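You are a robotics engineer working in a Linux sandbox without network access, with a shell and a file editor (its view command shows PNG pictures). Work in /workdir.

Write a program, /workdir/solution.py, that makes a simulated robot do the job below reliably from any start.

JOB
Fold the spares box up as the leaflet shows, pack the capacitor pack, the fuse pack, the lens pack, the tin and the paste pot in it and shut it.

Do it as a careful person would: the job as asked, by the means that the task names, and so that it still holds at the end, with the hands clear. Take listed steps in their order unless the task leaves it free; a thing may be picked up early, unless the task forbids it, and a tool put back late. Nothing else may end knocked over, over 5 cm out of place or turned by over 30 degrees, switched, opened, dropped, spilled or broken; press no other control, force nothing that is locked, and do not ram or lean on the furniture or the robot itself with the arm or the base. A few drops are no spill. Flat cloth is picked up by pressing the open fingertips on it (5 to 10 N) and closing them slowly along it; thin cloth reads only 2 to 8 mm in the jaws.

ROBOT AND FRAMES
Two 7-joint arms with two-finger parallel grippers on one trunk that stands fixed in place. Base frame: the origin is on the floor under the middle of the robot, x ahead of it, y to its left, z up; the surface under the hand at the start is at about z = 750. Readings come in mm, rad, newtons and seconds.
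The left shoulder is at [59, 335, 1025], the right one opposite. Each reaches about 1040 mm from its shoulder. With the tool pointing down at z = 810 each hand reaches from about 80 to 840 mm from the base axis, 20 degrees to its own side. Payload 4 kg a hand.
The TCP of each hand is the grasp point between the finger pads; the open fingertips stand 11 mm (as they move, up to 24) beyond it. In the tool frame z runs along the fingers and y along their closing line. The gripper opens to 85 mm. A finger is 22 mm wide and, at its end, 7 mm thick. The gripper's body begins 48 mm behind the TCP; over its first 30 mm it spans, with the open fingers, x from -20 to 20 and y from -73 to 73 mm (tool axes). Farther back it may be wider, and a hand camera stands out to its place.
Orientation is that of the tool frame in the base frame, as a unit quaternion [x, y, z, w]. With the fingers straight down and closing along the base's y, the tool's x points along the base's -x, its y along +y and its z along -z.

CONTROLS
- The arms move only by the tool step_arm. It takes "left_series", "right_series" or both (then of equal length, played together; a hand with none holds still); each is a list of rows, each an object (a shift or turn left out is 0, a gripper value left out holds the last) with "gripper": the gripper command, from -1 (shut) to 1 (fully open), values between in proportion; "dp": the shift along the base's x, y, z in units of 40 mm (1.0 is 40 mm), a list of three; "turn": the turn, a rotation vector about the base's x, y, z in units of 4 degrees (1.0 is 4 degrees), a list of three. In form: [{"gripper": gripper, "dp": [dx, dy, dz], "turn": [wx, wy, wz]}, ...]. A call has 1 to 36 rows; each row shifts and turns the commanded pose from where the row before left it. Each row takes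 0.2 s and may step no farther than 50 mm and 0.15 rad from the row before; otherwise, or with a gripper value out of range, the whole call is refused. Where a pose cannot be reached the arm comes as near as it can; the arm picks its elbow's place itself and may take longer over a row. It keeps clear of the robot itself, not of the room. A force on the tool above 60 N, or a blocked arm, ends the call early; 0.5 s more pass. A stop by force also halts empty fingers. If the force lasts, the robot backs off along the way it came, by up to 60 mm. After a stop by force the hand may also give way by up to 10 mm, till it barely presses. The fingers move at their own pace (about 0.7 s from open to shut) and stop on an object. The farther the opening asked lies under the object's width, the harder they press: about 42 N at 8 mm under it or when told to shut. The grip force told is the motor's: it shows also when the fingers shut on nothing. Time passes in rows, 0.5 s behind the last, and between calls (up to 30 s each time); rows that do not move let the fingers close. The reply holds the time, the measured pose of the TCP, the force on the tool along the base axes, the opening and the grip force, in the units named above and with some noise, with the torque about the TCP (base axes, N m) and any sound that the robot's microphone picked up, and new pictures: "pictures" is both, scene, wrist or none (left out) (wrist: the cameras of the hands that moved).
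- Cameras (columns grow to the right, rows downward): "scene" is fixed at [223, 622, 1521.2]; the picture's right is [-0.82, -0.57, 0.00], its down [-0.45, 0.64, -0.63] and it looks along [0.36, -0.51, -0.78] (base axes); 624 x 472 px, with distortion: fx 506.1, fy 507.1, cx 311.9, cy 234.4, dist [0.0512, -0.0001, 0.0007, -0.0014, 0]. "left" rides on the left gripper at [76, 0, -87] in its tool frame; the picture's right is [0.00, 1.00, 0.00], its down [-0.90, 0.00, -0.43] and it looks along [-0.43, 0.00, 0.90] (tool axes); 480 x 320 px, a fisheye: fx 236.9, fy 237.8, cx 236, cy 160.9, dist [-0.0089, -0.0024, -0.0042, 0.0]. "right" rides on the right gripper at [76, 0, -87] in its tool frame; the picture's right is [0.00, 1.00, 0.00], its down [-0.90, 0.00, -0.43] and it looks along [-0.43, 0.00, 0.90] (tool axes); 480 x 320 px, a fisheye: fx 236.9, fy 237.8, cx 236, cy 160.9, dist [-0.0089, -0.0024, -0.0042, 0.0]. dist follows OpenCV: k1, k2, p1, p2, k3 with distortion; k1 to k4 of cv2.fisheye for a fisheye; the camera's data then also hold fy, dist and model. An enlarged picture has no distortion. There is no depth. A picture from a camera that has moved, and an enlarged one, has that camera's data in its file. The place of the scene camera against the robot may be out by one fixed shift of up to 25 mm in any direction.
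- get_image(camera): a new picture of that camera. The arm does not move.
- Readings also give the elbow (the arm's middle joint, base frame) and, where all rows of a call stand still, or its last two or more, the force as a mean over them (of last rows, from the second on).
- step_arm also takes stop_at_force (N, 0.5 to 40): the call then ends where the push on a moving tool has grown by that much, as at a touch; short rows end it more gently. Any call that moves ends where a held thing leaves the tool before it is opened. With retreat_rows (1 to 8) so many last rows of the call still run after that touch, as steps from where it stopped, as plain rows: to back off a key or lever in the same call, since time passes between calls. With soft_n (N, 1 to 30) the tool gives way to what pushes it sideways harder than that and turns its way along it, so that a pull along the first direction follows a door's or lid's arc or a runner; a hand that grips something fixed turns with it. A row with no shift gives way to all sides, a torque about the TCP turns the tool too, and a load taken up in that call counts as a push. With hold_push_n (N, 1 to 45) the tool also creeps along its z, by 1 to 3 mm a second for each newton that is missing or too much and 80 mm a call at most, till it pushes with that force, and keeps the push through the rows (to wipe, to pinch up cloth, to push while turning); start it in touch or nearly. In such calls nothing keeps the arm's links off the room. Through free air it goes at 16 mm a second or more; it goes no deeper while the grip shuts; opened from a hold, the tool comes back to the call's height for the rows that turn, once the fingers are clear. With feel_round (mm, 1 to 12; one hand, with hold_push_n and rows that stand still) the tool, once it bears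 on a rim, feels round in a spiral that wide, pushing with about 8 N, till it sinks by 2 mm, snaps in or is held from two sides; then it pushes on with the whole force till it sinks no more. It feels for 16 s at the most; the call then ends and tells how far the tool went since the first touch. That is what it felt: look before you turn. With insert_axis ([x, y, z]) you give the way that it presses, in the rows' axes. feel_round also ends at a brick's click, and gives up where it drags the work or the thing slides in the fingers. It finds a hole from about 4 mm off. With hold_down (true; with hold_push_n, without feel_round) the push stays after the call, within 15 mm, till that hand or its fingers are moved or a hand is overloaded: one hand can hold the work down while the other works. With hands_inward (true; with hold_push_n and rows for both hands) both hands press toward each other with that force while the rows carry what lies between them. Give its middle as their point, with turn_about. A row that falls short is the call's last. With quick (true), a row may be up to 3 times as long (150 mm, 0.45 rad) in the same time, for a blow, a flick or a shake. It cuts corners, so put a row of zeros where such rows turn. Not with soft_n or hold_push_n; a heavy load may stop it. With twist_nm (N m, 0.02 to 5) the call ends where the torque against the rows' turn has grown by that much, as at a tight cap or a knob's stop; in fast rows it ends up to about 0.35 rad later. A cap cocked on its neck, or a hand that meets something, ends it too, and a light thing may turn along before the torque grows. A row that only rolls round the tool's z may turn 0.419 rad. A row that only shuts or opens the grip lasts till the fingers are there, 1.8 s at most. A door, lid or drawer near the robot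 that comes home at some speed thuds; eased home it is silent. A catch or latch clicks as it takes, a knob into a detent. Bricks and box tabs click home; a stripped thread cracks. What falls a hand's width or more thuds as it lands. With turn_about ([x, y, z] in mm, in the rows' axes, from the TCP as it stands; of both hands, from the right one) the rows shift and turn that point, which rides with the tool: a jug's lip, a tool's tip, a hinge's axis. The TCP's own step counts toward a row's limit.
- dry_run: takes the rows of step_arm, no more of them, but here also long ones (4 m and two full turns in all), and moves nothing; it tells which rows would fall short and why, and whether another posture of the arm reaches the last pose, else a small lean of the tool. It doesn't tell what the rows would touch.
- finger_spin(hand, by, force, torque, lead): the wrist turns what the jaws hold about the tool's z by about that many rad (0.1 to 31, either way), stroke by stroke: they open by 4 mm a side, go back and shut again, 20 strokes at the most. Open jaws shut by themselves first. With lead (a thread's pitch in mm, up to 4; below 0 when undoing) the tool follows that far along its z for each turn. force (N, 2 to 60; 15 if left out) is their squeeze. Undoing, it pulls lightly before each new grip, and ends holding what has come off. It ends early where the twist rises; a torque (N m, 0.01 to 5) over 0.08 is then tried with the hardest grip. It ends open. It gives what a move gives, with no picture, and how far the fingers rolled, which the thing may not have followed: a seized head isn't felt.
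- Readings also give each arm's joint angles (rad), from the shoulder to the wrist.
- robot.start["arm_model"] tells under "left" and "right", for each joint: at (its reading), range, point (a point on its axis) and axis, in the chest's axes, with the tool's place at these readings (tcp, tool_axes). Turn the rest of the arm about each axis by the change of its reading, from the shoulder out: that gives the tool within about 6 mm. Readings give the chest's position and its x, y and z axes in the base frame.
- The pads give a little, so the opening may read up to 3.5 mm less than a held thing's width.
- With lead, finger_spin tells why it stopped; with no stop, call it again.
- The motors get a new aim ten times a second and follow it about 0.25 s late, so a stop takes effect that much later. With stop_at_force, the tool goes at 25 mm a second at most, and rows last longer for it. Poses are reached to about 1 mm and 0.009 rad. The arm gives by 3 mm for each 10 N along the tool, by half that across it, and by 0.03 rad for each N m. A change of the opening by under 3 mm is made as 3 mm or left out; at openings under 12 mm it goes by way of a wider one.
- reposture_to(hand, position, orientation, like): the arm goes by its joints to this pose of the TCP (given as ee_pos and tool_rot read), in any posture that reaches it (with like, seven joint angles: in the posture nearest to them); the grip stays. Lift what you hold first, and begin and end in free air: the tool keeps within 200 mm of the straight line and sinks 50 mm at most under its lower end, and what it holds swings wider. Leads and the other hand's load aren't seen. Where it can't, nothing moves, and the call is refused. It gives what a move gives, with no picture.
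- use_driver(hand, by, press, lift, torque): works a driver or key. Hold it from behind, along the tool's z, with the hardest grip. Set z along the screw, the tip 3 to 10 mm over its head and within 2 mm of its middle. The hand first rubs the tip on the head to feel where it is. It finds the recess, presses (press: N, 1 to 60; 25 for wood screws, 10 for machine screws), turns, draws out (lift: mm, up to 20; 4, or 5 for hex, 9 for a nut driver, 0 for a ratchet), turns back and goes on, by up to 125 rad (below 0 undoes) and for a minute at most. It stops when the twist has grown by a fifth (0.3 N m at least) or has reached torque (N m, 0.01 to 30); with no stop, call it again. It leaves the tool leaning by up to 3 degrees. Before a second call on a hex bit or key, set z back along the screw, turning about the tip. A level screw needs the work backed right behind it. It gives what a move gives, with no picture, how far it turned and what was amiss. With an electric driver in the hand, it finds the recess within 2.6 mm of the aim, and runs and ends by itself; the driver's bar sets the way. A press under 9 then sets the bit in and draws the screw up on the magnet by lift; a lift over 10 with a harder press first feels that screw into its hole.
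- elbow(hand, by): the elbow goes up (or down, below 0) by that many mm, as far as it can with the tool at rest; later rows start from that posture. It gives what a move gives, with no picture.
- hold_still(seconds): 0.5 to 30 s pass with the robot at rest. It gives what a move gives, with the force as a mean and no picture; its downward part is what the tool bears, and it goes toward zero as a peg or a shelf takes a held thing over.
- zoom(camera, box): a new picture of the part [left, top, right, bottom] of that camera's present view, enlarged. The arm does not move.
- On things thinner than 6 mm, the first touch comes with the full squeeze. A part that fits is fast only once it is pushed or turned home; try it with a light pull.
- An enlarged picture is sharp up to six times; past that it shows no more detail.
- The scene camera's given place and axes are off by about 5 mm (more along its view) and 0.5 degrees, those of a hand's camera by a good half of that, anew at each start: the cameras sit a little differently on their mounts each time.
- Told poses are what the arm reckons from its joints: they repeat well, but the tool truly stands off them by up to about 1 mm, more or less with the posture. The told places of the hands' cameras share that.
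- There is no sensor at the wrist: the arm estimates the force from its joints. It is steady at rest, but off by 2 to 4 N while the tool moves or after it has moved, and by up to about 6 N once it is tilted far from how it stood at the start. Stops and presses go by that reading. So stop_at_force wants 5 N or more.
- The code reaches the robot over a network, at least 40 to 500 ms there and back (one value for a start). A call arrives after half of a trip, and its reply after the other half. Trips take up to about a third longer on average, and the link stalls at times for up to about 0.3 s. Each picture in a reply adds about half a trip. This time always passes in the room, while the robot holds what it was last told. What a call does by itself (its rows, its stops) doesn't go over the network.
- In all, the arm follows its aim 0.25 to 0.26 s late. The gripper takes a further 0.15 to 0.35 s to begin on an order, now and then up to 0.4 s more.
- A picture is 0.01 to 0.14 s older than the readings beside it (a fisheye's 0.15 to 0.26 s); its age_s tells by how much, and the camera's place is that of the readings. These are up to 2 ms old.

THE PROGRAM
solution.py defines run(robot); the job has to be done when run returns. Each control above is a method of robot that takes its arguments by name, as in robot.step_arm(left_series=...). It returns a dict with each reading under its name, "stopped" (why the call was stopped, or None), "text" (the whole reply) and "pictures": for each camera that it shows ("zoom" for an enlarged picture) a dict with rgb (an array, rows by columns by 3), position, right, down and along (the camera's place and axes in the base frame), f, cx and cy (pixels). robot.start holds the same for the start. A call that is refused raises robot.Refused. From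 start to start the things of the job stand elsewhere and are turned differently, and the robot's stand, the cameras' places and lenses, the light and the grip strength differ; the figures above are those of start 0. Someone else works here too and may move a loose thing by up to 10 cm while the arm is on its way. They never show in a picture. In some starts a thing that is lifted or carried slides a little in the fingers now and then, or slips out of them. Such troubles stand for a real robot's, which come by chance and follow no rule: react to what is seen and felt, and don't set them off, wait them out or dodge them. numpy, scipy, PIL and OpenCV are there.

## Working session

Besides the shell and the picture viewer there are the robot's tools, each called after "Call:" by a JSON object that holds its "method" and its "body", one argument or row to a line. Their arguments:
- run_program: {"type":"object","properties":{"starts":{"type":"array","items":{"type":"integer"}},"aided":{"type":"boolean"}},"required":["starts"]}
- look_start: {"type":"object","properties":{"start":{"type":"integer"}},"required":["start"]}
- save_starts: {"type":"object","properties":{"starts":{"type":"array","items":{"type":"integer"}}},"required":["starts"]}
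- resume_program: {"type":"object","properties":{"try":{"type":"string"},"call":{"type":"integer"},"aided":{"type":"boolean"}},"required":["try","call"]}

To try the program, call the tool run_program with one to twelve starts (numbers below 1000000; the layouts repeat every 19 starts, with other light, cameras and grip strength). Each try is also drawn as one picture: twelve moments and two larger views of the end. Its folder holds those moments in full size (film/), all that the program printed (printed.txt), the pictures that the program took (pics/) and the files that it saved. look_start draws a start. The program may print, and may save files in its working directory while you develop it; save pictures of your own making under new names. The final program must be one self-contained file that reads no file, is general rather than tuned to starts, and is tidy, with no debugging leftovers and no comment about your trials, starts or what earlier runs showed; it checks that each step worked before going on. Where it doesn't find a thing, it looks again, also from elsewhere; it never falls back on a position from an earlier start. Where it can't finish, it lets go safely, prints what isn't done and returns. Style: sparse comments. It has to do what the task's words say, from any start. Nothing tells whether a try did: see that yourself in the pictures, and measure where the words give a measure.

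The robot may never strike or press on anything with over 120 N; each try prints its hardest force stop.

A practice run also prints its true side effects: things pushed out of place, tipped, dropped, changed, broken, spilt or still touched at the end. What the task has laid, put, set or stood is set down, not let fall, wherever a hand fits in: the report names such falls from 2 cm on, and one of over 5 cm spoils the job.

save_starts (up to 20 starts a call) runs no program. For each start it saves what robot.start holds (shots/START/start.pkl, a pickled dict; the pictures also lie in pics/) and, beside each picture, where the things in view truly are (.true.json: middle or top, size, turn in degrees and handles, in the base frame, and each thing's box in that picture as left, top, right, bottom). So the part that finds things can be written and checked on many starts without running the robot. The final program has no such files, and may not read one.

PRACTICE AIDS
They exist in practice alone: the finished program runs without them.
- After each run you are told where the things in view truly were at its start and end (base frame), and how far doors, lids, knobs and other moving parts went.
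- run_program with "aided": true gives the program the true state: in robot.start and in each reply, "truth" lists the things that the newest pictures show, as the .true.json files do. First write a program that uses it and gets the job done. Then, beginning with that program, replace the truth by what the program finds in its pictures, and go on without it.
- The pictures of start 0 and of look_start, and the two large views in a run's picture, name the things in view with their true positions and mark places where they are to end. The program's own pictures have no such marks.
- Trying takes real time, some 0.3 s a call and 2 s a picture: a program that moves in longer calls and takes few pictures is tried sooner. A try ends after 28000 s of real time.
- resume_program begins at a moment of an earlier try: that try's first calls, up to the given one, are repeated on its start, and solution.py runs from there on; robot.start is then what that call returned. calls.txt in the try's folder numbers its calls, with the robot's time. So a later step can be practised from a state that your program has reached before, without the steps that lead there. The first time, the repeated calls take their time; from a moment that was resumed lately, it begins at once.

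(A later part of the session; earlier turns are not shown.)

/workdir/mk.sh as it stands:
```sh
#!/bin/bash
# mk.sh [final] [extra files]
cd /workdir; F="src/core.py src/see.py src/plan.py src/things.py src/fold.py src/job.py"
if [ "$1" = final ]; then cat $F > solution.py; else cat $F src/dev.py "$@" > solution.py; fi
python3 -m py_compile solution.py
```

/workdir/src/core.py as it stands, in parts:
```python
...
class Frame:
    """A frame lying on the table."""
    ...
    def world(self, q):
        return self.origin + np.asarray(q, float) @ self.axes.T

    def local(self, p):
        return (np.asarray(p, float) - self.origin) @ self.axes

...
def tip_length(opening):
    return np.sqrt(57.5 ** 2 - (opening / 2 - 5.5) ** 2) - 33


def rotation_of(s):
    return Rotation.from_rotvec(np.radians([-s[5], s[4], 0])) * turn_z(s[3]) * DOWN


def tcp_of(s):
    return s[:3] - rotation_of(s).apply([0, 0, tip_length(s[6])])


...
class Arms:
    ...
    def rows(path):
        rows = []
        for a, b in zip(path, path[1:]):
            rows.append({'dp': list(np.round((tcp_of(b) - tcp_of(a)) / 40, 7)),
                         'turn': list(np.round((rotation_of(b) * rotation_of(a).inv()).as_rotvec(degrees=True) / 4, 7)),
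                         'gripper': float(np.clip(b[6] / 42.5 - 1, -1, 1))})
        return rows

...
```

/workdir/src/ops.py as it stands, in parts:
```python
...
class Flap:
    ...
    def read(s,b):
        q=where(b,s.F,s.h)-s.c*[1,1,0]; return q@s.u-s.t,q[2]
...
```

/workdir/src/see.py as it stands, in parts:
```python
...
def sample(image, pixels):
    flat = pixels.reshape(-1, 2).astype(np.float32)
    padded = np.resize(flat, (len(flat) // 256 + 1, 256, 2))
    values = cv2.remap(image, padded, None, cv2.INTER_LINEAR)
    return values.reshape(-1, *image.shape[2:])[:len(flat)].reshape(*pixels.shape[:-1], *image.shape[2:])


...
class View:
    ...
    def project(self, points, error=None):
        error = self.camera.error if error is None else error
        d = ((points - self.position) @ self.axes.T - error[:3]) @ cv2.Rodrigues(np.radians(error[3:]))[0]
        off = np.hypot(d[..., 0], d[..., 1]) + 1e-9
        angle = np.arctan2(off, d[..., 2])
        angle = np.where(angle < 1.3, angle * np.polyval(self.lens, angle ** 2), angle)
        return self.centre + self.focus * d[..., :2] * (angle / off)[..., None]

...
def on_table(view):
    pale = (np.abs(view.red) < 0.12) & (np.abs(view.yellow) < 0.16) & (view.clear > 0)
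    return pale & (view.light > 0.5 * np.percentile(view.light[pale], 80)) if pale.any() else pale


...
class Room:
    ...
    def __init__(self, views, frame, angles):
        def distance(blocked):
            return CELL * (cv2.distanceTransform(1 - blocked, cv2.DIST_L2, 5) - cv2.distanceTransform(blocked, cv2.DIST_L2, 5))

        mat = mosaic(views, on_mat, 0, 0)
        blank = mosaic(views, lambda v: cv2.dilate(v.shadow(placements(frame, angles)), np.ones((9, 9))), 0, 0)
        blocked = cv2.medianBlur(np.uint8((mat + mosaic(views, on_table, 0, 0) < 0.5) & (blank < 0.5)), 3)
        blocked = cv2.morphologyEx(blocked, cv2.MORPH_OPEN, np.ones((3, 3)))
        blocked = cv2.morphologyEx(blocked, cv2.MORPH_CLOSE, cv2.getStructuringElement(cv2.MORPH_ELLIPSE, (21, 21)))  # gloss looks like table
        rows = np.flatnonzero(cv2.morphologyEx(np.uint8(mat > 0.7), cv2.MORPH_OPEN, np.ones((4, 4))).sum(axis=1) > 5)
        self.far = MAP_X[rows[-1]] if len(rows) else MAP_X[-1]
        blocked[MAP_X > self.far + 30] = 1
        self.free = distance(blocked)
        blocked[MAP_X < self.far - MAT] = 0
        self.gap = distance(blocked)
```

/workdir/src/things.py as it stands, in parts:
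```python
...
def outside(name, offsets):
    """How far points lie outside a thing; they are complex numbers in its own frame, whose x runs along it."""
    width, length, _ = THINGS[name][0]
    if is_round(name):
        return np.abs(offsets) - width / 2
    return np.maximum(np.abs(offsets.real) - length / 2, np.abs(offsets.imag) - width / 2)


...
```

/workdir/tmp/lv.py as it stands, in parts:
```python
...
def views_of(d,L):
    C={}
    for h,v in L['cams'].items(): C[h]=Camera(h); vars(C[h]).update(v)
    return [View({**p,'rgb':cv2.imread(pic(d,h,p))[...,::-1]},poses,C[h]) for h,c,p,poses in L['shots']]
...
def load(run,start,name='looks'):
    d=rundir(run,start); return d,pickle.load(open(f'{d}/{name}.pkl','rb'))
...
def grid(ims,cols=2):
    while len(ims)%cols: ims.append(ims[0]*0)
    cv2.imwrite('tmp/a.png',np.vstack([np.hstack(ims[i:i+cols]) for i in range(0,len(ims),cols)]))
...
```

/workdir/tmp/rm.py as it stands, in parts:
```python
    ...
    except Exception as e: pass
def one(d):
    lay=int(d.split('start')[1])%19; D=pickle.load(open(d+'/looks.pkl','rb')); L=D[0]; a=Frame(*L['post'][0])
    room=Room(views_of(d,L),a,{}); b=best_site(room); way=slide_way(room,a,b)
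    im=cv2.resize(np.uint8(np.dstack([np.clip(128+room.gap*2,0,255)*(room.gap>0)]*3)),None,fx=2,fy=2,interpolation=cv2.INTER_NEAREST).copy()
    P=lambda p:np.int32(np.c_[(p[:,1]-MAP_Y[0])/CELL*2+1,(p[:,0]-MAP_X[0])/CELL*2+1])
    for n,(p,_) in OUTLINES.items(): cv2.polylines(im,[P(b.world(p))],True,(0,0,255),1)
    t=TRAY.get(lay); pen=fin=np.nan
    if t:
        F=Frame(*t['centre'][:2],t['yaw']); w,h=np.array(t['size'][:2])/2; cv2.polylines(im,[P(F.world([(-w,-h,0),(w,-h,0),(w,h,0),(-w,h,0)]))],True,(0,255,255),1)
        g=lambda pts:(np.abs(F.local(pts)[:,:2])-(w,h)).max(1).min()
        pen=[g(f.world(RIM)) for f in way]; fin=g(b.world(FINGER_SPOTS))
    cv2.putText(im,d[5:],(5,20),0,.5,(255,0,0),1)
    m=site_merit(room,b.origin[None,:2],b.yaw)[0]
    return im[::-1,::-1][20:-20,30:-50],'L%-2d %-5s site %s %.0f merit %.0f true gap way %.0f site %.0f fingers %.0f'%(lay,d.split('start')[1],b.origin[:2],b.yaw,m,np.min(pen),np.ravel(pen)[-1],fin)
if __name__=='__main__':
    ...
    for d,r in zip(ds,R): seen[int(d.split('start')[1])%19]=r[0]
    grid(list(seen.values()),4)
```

View /workdir/tmp/a.png

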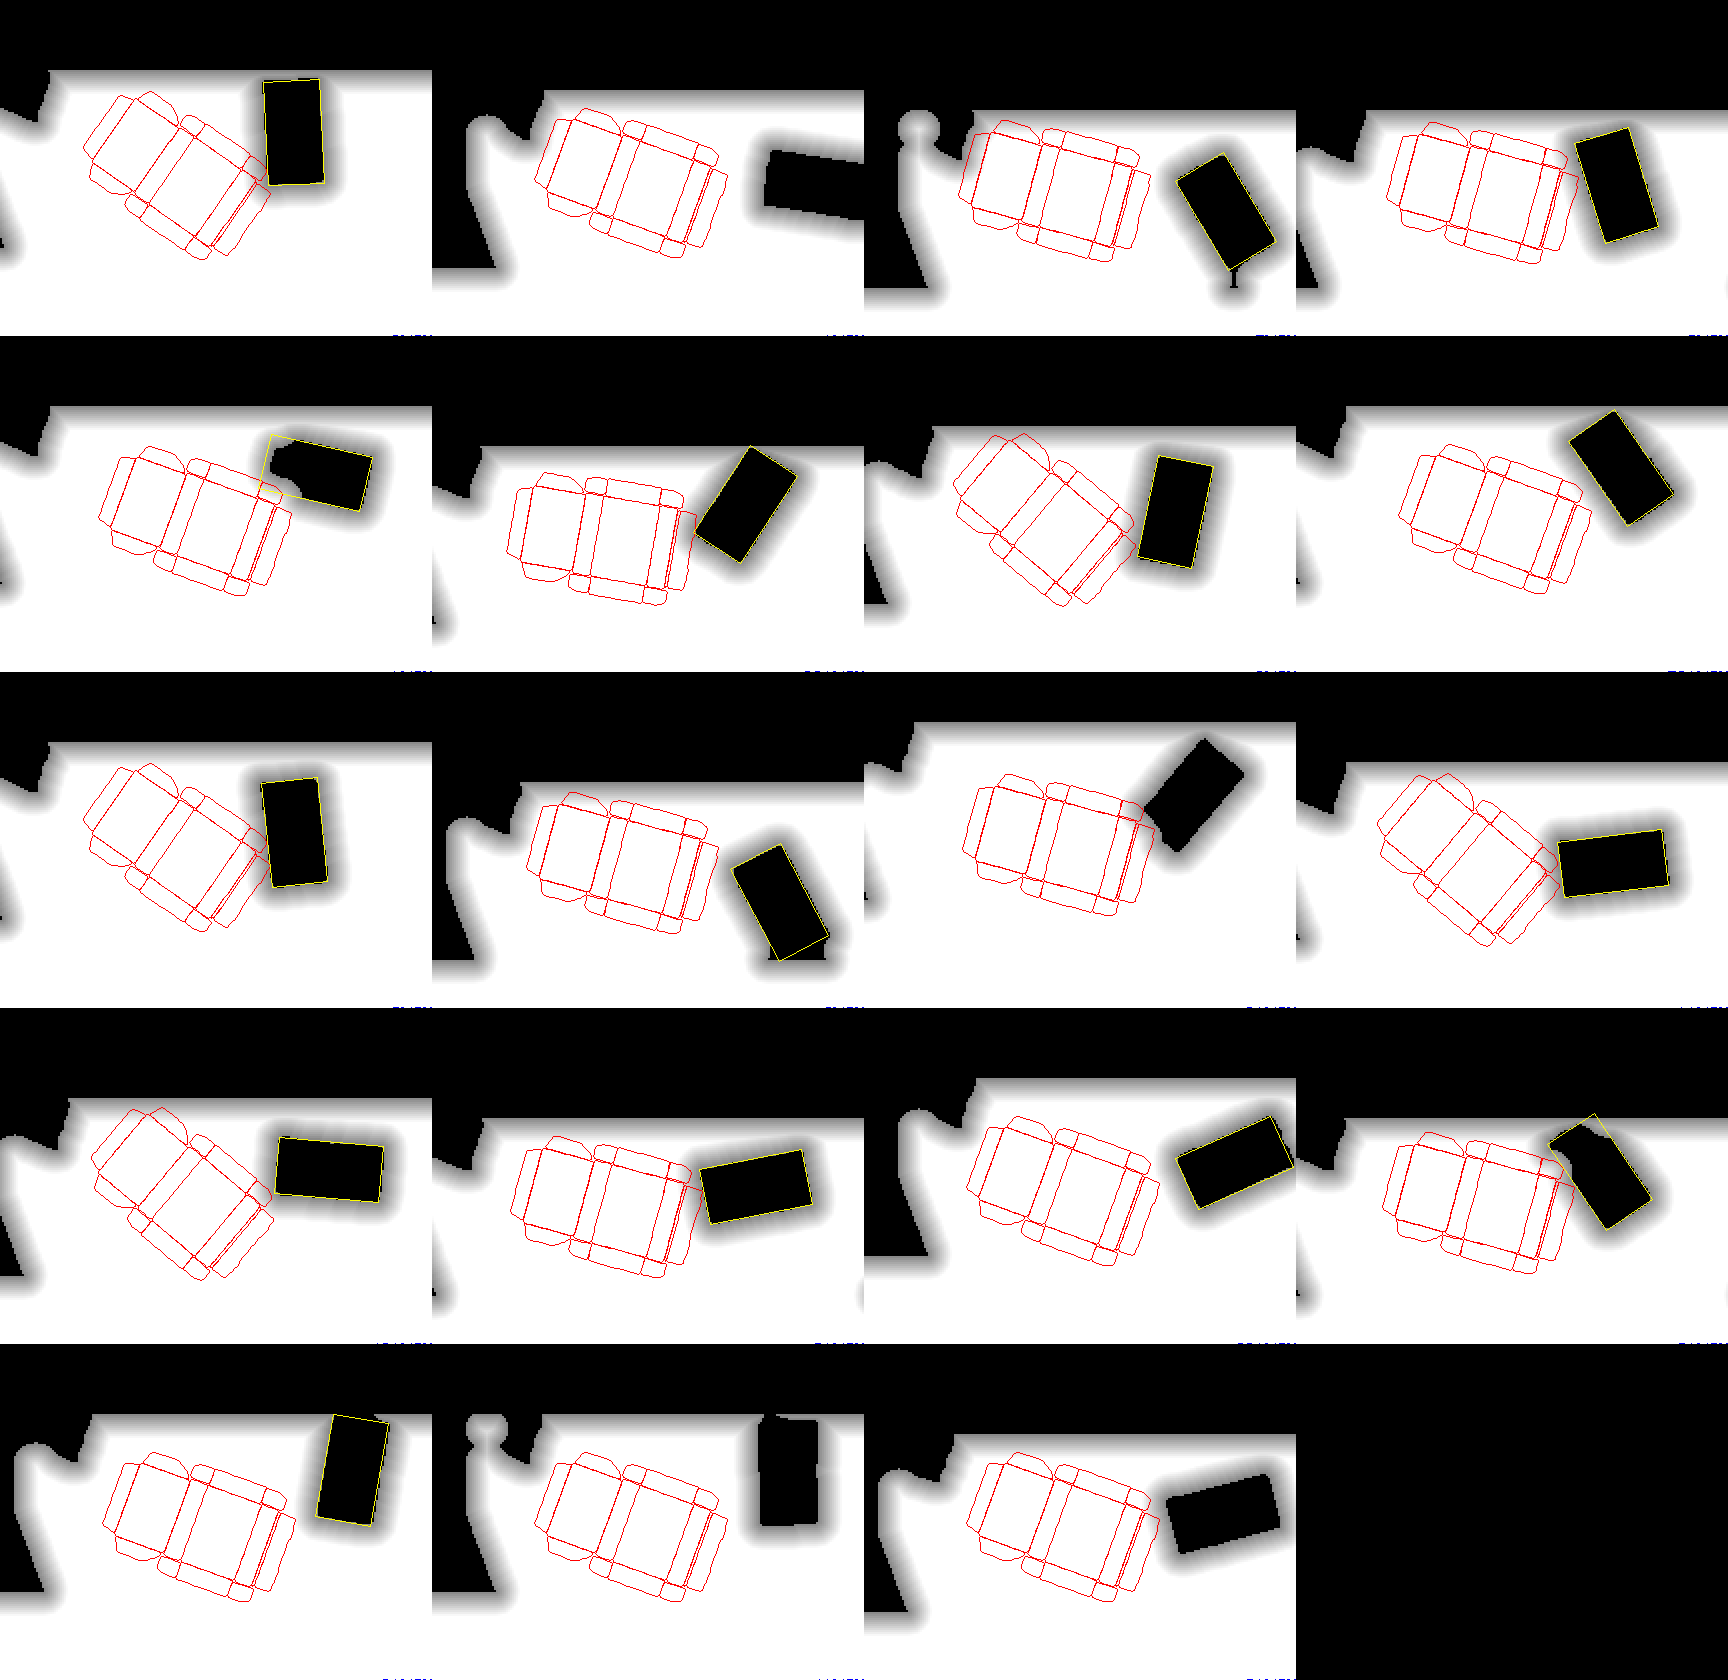

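```bash
cd /workdir && cat > tmp/ex2.py <<'EOF'
exec(open('/workdir/tmp/lv.py').read().split("if __name__")[0])
ims=[]
for run,st in ((48,4),(48,15)):
    d,D=load(run,st); V=views_of(d,D[0])[3:]
    for v in V:
        im=np.uint8(v.rgb[...,::-1].clip(0,255)).copy(); c,_=cv2.findContours(np.uint8(on_table(v)),cv2.RETR_LIST,cv2.CHAIN_APPROX_NONE); cv2.drawContours(im,c,-1,(0,0,255),1); ims.append(im)
        t=D[0]['truth']['black parts tray']; F=Frame(*t['centre'][:2],t['yaw']); w,h=np.array(t['size'][:2])/2-8
        P=v.project(F.world([(a,b,3) for a in np.linspace(-w,w,15) for b in np.linspace(-h,h,15)])); ok=sample(v.clear,P)>.9
        pale=(np.abs(v.red)<0.12)&(np.abs(v.yellow)<0.16)&(v.clear>0); ref=np.percentile(v.light[pale],80)
        if ok.sum()>20: print(st,'tray light/ref',np.round(np.percentile(sample(v.light,P)[ok]/ref,[10,50,80]),2).tolist(),'red %.2f yel %.2f'%(np.median(sample(v.red,P)[ok]),np.median(sample(v.yellow,P)[ok])),t['size'])
grid(ims,3)
EOF
python3 tmp/ex2.py
```

```text
4 tray light/ref [0.42, 0.5, 0.61] red -0.05 yel -0.10 [140.0, 260.0, 10.0]
4 tray light/ref [0.45, 0.53, 0.58] red -0.05 yel -0.10 [140.0, 260.0, 10.0]
15 tray light/ref [0.35, 0.48, 0.56] red -0.05 yel -0.08 [140.0, 260.0, 10.0]
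15 tray light/ref [0.36, 0.5, 0.55] red -0.05 yel -0.08 [140.0, 260.0, 10.0]
```

View /workdir/tmp/a.png

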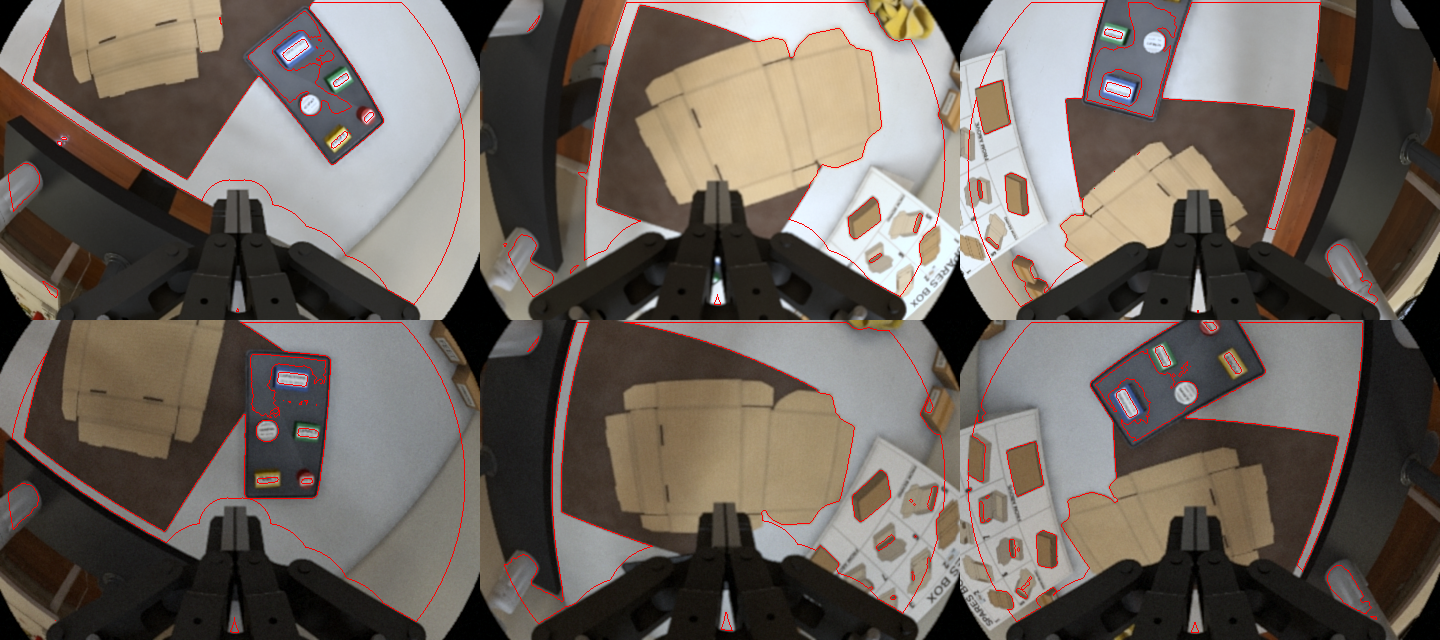

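```bash
cd /workdir && python3 - <<'EOF'
p='src/see.py'; s=open(p).read()
s=s.replace("""    return pale & (view.light > 0.5 * np.percentile(view.light[pale], 80)) if pale.any() else pale
""","""    return pale & (view.light / np.percentile(view.light[pale], 80) + view.yellow > 0.6) if pale.any() else pale
""")
s=s.replace("""        blocked = cv2.morphologyEx(blocked, cv2.MORPH_CLOSE, cv2.getStructuringElement(cv2.MORPH_ELLIPSE, (21, 21)))  # gloss looks like table
""","""        blocked = cv2.morphologyEx(blocked, cv2.MORPH_CLOSE, cv2.getStructuringElement(cv2.MORPH_ELLIPSE, (15, 15)))  # labels are pale too
""")
open(p,'w').write(s)
s=open('tmp/rm.py').read()
s=s.replace("def one(d):","""TRAY.setdefault(10,dict(centre=[636,-172],yaw=-130,size=[140,260]))
def one(d):""").replace("[20:-20,30:-50]","[60:-20,50:-50]").replace("grid(list(seen.values()),4)","grid([cv2.resize(i,None,fx=.7,fy=.7,interpolation=cv2.INTER_AREA) for i in seen.values()],5)")
open('tmp/rm.py','w').write(s)
EOF
OMP_NUM_THREADS=1 python3 tmp/rm.py
```

```text
L0  0     site [480. 155.] -35 merit -5 true gap way 3 site 3 fingers 78
L1  1     site [475.  90.] -20 merit 32 true gap way nan site nan fingers nan
L2  2     site [460. 110.] -15 merit 23 true gap way 17 site 48 fingers 104
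L3  3     site [455. 120.] -15 merit 20 true gap way 18 site 18 fingers 53
L4  4     site [480. 135.] -30 merit 5 true gap way 0 site 0 fingers 65
L4  4     site [480. 135.] -30 merit 5 true gap way 0 site 0 fingers 65
L5  5     site [435. 160.] -10 merit 3 true gap way 2 site 2 fingers 40
L5  100   site [435. 160.] -10 merit 3 true gap way 2 site 2 fingers 40
L6  101   site [450. 150.] -40 merit 21 true gap way 11 site 11 fingers 71
L6  6     site [450. 150.] -40 merit 21 true gap way 11 site 11 fingers 71
L6  6     site [455. 150.] -40 merit 20 true gap way 12 site 12 fingers 66
L7  7     site [475.  90.] -20 merit 32 true gap way 43 site 43 fingers 84
L7  7     site [475.  90.] -20 merit 32 true gap way 43 site 43 fingers 84
L7  102   site [475.  90.] -20 merit 32 true gap way 43 site 43 fingers 84
L8  103   site [455. 155.] -15 merit -3 true gap way 3 site 3 fingers 19
L8  8     site [480. 155.] -35 merit -5 true gap way 0 site 0 fingers 49
L9  104   site [460. 110.] -15 merit 23 true gap way 32 site 33 fingers 54
L9  9     site [460. 110.] -15 merit 23 true gap way 32 site 33 fingers 54
L10 105   site [495. 120.] -15 merit -7 true gap way 1 site 1 fingers 90
L10 29    site [500. 115.] -15 merit -8 true gap way 0 site 0 fingers 83
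L10 10    site [500. 115.] -15 merit -8 true gap way 0 site 0 fingers 83
L11 106   site [445. 170.] -40 merit 9 true gap way 7 site 7 fingers 65
L11 11    site [445. 170.] -40 merit 9 true gap way 7 site 7 fingers 65
L12 12    site [450. 145.] -40 merit 23 true gap way 8 site 8 fingers 87
L12 107   site [450. 145.] -40 merit 23 true gap way 5 site 8 fingers 87
L13 108   site [440. 150.] -15 merit 8 true gap way 7 site 7 fingers 32
L13 13    site [440. 150.] -15 merit 8 true gap way 7 site 7 fingers 32
L14 14    site [475.  90.] -20 merit 32 true gap way 21 site 63 fingers 117
L14 109   site [475.  90.] -20 merit 32 true gap way 20 site 63 fingers 117
L15 15    site [445. 140.] -15 merit 15 true gap way 12 site 12 fingers 66
L16 16    site [475.  90.] -20 merit 32 true gap way 33 site 49 fingers 113
L17 17    site [475.  90.] -20 merit 32 true gap way nan site nan fingers nan
L18 18    site [475.  90.] -20 merit 32 true gap way nan site nan fingers nan
```

View /workdir/tmp/a.png

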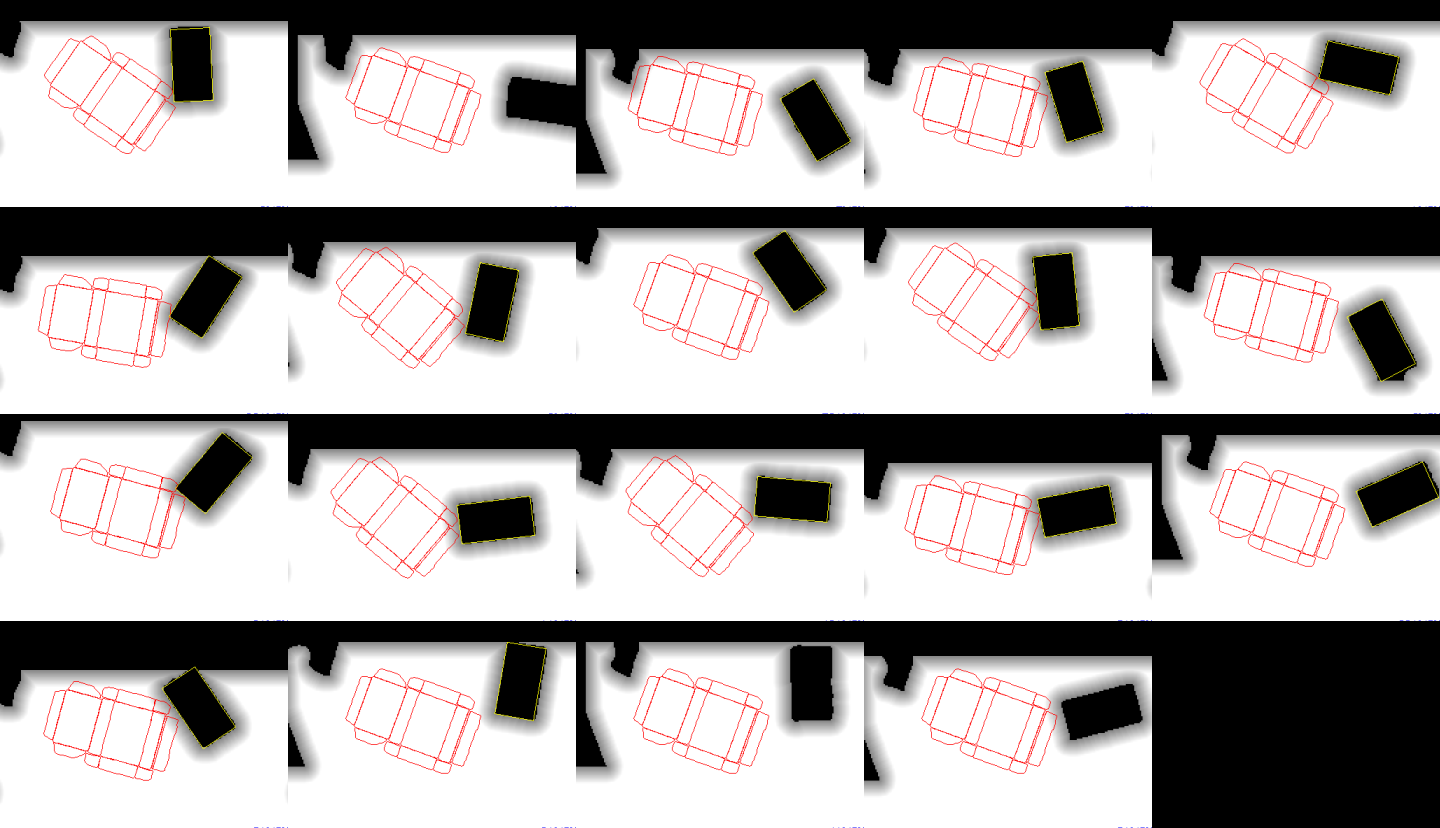

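```bash
cd /workdir && cat > tmp/mv.py <<'EOF'
import sys,glob,pickle,numpy as np,re
for d in sorted(sum([glob.glob('/workdir/runs/%03d_start*'%int(a)) for a in sys.argv[1:]],[])):
    first={};out=[]
    L=[(l['shots'][0][1],l['truth'],l.get('step','')) for f in ('looks','items') if glob.glob(f'{d}/{f}.pkl') for l in pickle.load(open(f'{d}/{f}.pkl','rb')) if l['shots']]
    for c,T,step in sorted(L,key=lambda e:e[0]):
        for n in ('capacitor pack','fuse pack','lens pack','tin','paste pot','black parts tray','yellow cloth','spares box'):
            if n in T:
                p=np.array(T[n]['centre']); dist=np.linalg.norm((p-first.get(n,p))[:2])
                if n=='spares box':
                    if dist>18 and step!='slide_to_site' and not (step=='raise_side[2]' and c<75): out.append('BOX c%d %s %.0f'%(c,step,dist))
                elif dist>6 and p[2]<775 and not ('spares box inside' in T and np.linalg.norm(p[:2]-T['spares box inside'].get('top',T['spares box inside'].get('centre'))[:2])<90) and dist<130: out.append('%s c%d %.0f'%(n[:5],c,dist))
                first[n]=p
    if out: print(d.split('/')[-1],out)
EOF
python3 tmp/mv.py 42 46 48 49; grep -il "someone\|moved by\|slid in\|slipped" runs/0*/*.txt | head
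```

```text
042_start0 ['fuse  c352 98', 'lens  c371 98', 'paste c412 100']
042_start12 ['fuse  c313 98', 'lens  c332 99', 'paste c355 99', 'paste c380 98']
042_start16 ['fuse  c310 99', 'lens  c329 99', 'paste c367 100']
042_start5 ['fuse  c293 97', 'lens  c312 97', 'paste c351 98']
046_start1 ['fuse  c360 98', 'lens  c379 98', 'paste c417 97']
046_start10 ['capac c54 20', 'fuse  c54 20', 'lens  c54 20', 'tin c54 20', 'paste c54 21', 'fuse  c367 97', 'lens  c386 98', 'paste c424 98']
046_start11 ['fuse  c309 99', 'lens  c328 98', 'paste c366 99']
046_start13 ['fuse  c307 99', 'lens  c326 100', 'paste c364 98']
046_start2 ['fuse  c306 98', 'lens  c325 99', 'tin c329 69', 'paste c372 98']
046_start3 ['fuse  c314 99', 'lens  c333 98', 'paste c371 98']
046_start4 ['capac c56 50', 'fuse  c56 41', 'lens  c56 48', 'tin c56 45', 'paste c56 46', 'black c83 47']
046_start6 ['fuse  c313 89', 'lens  c332 89', 'paste c370 98']
046_start8 ['fuse  c309 98', 'lens  c328 99', 'paste c366 98']
048_start15 ['capac c321 37', 'fuse  c358 98', 'lens  c377 99', 'paste c415 99']
048_start17 ['fuse  c313 98', 'lens  c332 100', 'paste c370 98']
048_start18 ['fuse  c313 99', 'lens  c332 98', 'paste c370 98']
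048_start29 ['fuse  c307 98', 'lens  c326 98', 'paste c364 98']
048_start4 ['capac c57 50', 'fuse  c57 41', 'lens  c57 48', 'tin c57 45', 'paste c57 46', 'black c87 47', 'fuse  c317 98', 'lens  c337 100', 'paste c375 98']
048_start6 ['fuse  c315 99', 'lens  c334 97', 'paste c372 98']
048_start7 ['fuse  c309 97', 'lens  c328 98', 'paste c366 99']
049_start100 ['fuse  c304 98', 'lens  c323 98', 'paste c361 99']
049_start101 ['fuse  c314 98', 'lens  c333 98', 'paste c371 98']
049_start102 ['fuse  c339 97', 'lens  c358 98', 'paste c396 98']
049_start103 ['fuse  c308 99', 'lens  c327 99', 'paste c365 99']
049_start104 ['fuse  c306 98', 'lens  c325 100', 'paste c364 99']
049_start105 ['fuse  c307 98', 'lens  c326 99', 'paste c364 97']
049_start106 ['fuse  c310 101', 'lens  c329 97', 'paste c367 97']
049_start107 ['fuse  c307 98', 'lens  c326 97', 'paste c364 99']
049_start108 ['fuse  c308 98', 'lens  c327 99', 'paste c365 99']
049_start109 ['fuse  c311 98', 'lens  c330 97', 'paste c368 99']
runs/046_start1/log.txt
runs/046_start1/out.txt
```

```bash
cd /workdir && ./mk.sh; grep -A14 "^pack\['tin'\]" runs/046_start2/out.txt | cut -c1-150 | head -8; python3 - <<'EOF'
exec(open('/workdir/tmp/lv.py').read().split("if __name__")[0])
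ims=[]
for run,st,c in ((46,2,329),(42,12,355),(48,15,321)):
    d,D=load(run,st,'items'); i=next(i for i,L in enumerate(D) if L['shots'][0][1]>=c)
    for j in (i-1 if st==15 else 0,i): ims.append(np.uint8(views_of(d,D[j])[0].rgb[...,::-1].clip(0,255)))
grid(ims[::2]+ims[1::2],3)
EOF
```

```text
pack['tin'] s19 c325 t538 at [476.  84.] -10
   i7 c329 cap 0.00  | fus 0.00  | len 0.00  | tin 0.40 7,-66 | pas 0.79 0,1
   i8 c335 cap 0.00  | fus 0.00  | len 0.00  | tin 1.02 1,-0 | pas 0.72 0,1
   i9 c338 cap 0.00  | fus 0.00  | len 0.00  | tin 0.96 -1,0 | pas 0.83 -0,1
   #35 c345 lr q0.93 mv [-0.2 -0.8] -0.1 err [2.5 0.3] 0.3  (0.2s)
   i10 c353 cap 0.73 3,1 | fus 0.64 3,4 | len 0.38 24,-3 | tin 0.79 1,1 | pas 0.00 
pack['paste pot'] s20 c353 t586 at [476.  83.] -10
   i11 c357 cap 0.00  | fus 0.00  | len 0.00  | tin 0.27  | pas 0.94 0,1
```

View /workdir/tmp/a.png

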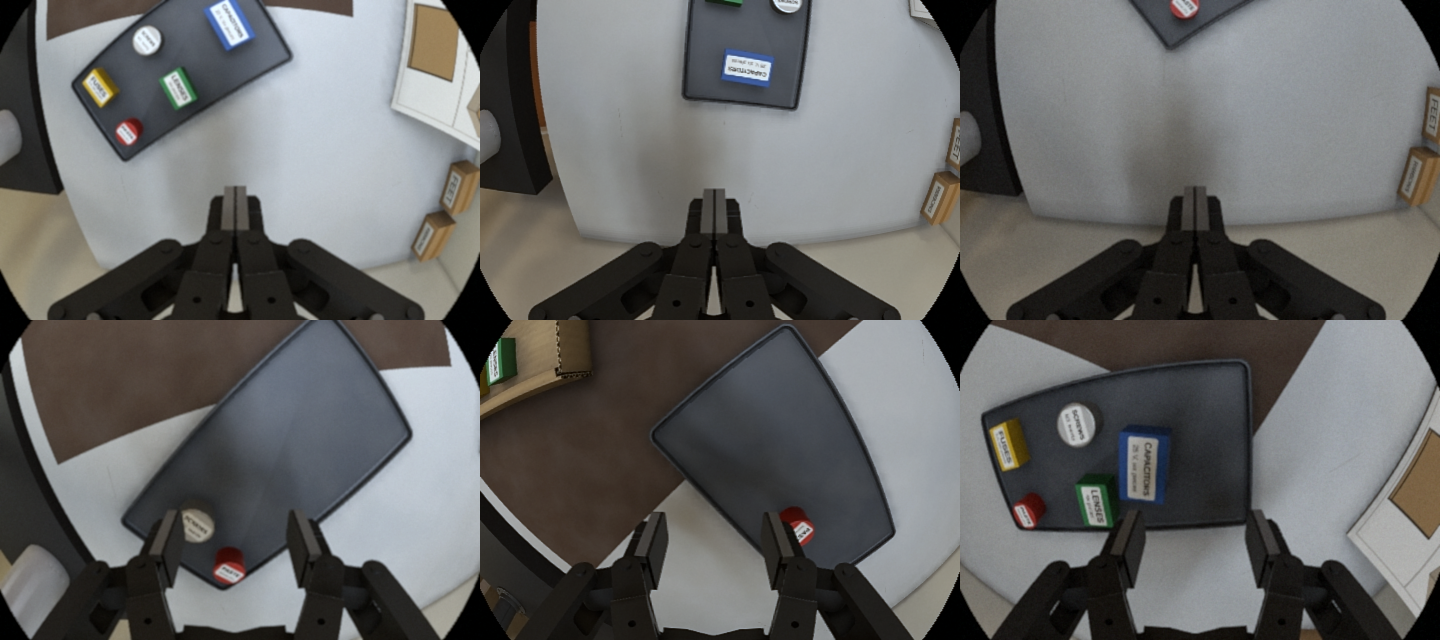

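```bash
cd /workdir && cat > tmp/ex3.py <<'EOF'
exec(open('/workdir/tmp/lv.py').read().split("if __name__")[0])
import collections
R=collections.defaultdict(list)
for d in sorted(glob.glob('runs/04[2689]_start*')+glob.glob('runs/05?_start*')):
    for L in pickle.load(open(d+'/looks.pkl','rb')):
        if L['step'].startswith('pack') and len(L['shots'])==2:
            n=L['step'][6:-2]; t=L['truth'].get(n); s=L['shots'][-1][3]['right']
            if t: R[n].append((d[5:],(np.array(t['centre'])-tcp_of(s))@rotation_of(s).as_matrix()-[0,0,tip_length(s[6])],t['tilt'],s[6],np.hypot(*s[4:6])))
for n,r in R.items():
    a=np.array([x[1] for x in r]); m=np.median(a,0); print(n,len(r),m,'w',np.median([x[3] for x in r]).round(1),[(x[0],(x[1]-m).round().tolist(),x[2],round(x[4])) for x in r if np.abs(x[1]-m).max()>3.5 or x[2]>4])
d,D=load(48,15,'items'); T={**D[0]['truth'],**D[1]['truth']}
F=lambda n:Frame(*T[n]['centre'][:2],T[n]['yaw'])
P=F('lens pack').world([(a,b,0) for a in np.linspace(-20,20,9) for b in np.linspace(-14,14,9)]); print('gap',outside('capacitor pack',F('capacitor pack').local(P)@[1,1j,0]).min(),T['lens pack']['size'],T['capacitor pack']['size'])
EOF
python3 tmp/ex3.py
```

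```text
capacitor pack 1 [-23.9  22.9  30.5] w 0.0 []
gap 10.495533085073987 [40.0, 28.0, 22.0] [52.0, 34.0, 26.0]
```

```bash
cd /workdir && cat > tmp/ex4.py <<'EOF'
import re,glob,numpy as np,collections
for d in sorted(glob.glob('/workdir/runs/04[2689]_start*')+glob.glob('/workdir/runs/05?_start*')):
    step='';out=[];rows=[]
    for l in list(open(d+'/log.txt'))+['## end s0 c']:
        if re.match(r'## [a-z_]+\S* .*s\d+ c',l) or l.startswith('## end'):
            if step.startswith('pack') and rows:
                inbox=[r for r in rows if abs(r[0])<90 and abs(r[1])<60]
                if inbox: r=min(inbox,key=lambda r:r[2]); out.append('%4.1f/%2.0f'%(r[2],r[6]))
            step=l[3:]; rows=[]
        elif l[0]=='c':
            rows.append([float(x) for x in re.findall(r'-?\d+\.\d*',l.split('|')[1].split(' j')[0])])
    print('%-13s'%d.split('/')[-1],' '.join(out))
EOF
python3 tmp/ex4.py | paste - - 
```

```text
042_start0     9.7/ 3 10.3/ 3 10.5/ 2  9.4/ 4 10.0/10	042_start12    9.3/-1 10.4/-0 10.5/ 1  9.1/ 1 10.0/ 0
042_start16    9.9/ 3 10.0/ 2 10.4/ 1  9.6/ 2 10.4/ 2	042_start5     9.6/-1 10.0/ 0 10.5/ 0  9.8/ 0 10.3/-1
042_start9    150.1/ 1	046_start1    148.8/-1 14.2/ 2 10.7/ 1 10.4/ 1  9.5/-1 13.3/-1
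046_start10    9.5/ 0 10.5/ 2 10.3/ 0  9.7/ 1 10.3/ 1	046_start11    9.8/ 1 10.5/-0 10.7/-1  9.2/ 7  9.8/ 1
046_start13   10.9/-0 10.0/ 1 10.4/ 2  9.9/ 0 10.3/-1	046_start2    10.6/ 3  9.8/ 3 10.4/ 3  9.6/ 2 10.4/ 3
046_start3     9.8/-0 10.4/-0 10.5/ 1  9.9/-0  9.7/ 0	046_start4    
046_start6     9.9/ 0 17.9/-1 16.2/ 0  9.5/ 0 10.5/-2	046_start7    
046_start8    10.0/ 1  9.9/ 0 10.5/ 1  9.5/ 1  9.7/ 0	048_start14    8.6/ 1 95.2/ 2 170.8/ 1 171.6/ 2 171.8/ 1
048_start15    9.9/ 2 10.6/ 2 11.1/ 0  9.5/ 2  9.9/ 3	048_start17    9.4/ 1 11.4/ 1 10.9/ 2  9.0/ 3 10.4/ 2
048_start18   10.7/ 4 10.3/ 2 10.3/ 3  9.7/ 4 10.1/ 3	048_start29    9.6/ 0 10.3/ 0 10.5/ 0 10.3/-0 10.2/ 1
048_start4     9.2/ 1 10.4/ 1 10.0/ 1  9.8/ 1 10.0/ 0	048_start6    10.2/ 2  9.9/ 1 11.0/ 0  9.7/ 0 10.9/-0
048_start7    10.8/ 1 10.4/ 1 10.4/ 1  9.7/ 1 10.6/ 2	049_start100  11.3/ 1 10.0/ 1 10.4/ 0  9.8/ 8  9.9/ 1
049_start101  10.1/ 0 10.6/-0 10.1/-0  9.7/ 0  9.9/ 0	049_start102  10.1/ 1 10.1/ 1 10.1/ 2 10.2/ 2 10.6/ 0
049_start103   8.9/-0 10.5/ 1 10.4/ 1  9.4/ 2 11.0/ 1	049_start104  14.2/ 0 11.8/ 1 10.5/ 1  9.1/-2 10.6/ 1
049_start105  10.1/ 1 10.3/ 1 10.6/ 1  9.1/ 1 10.2/ 1	049_start106  10.4/ 2 10.4/ 2 10.2/ 1  9.6/ 1 10.1/ 1
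049_start107   8.9/ 2  9.7/ 2 10.3/ 2  9.8/ 3 10.4/ 0	049_start108   9.3/ 2 10.6/ 2 10.7/ 2  9.9/ 2 10.9/ 2
049_start109  11.0/ 2 10.2/ 2 11.2/ 2  9.4/ 3 10.0/ 3	
```

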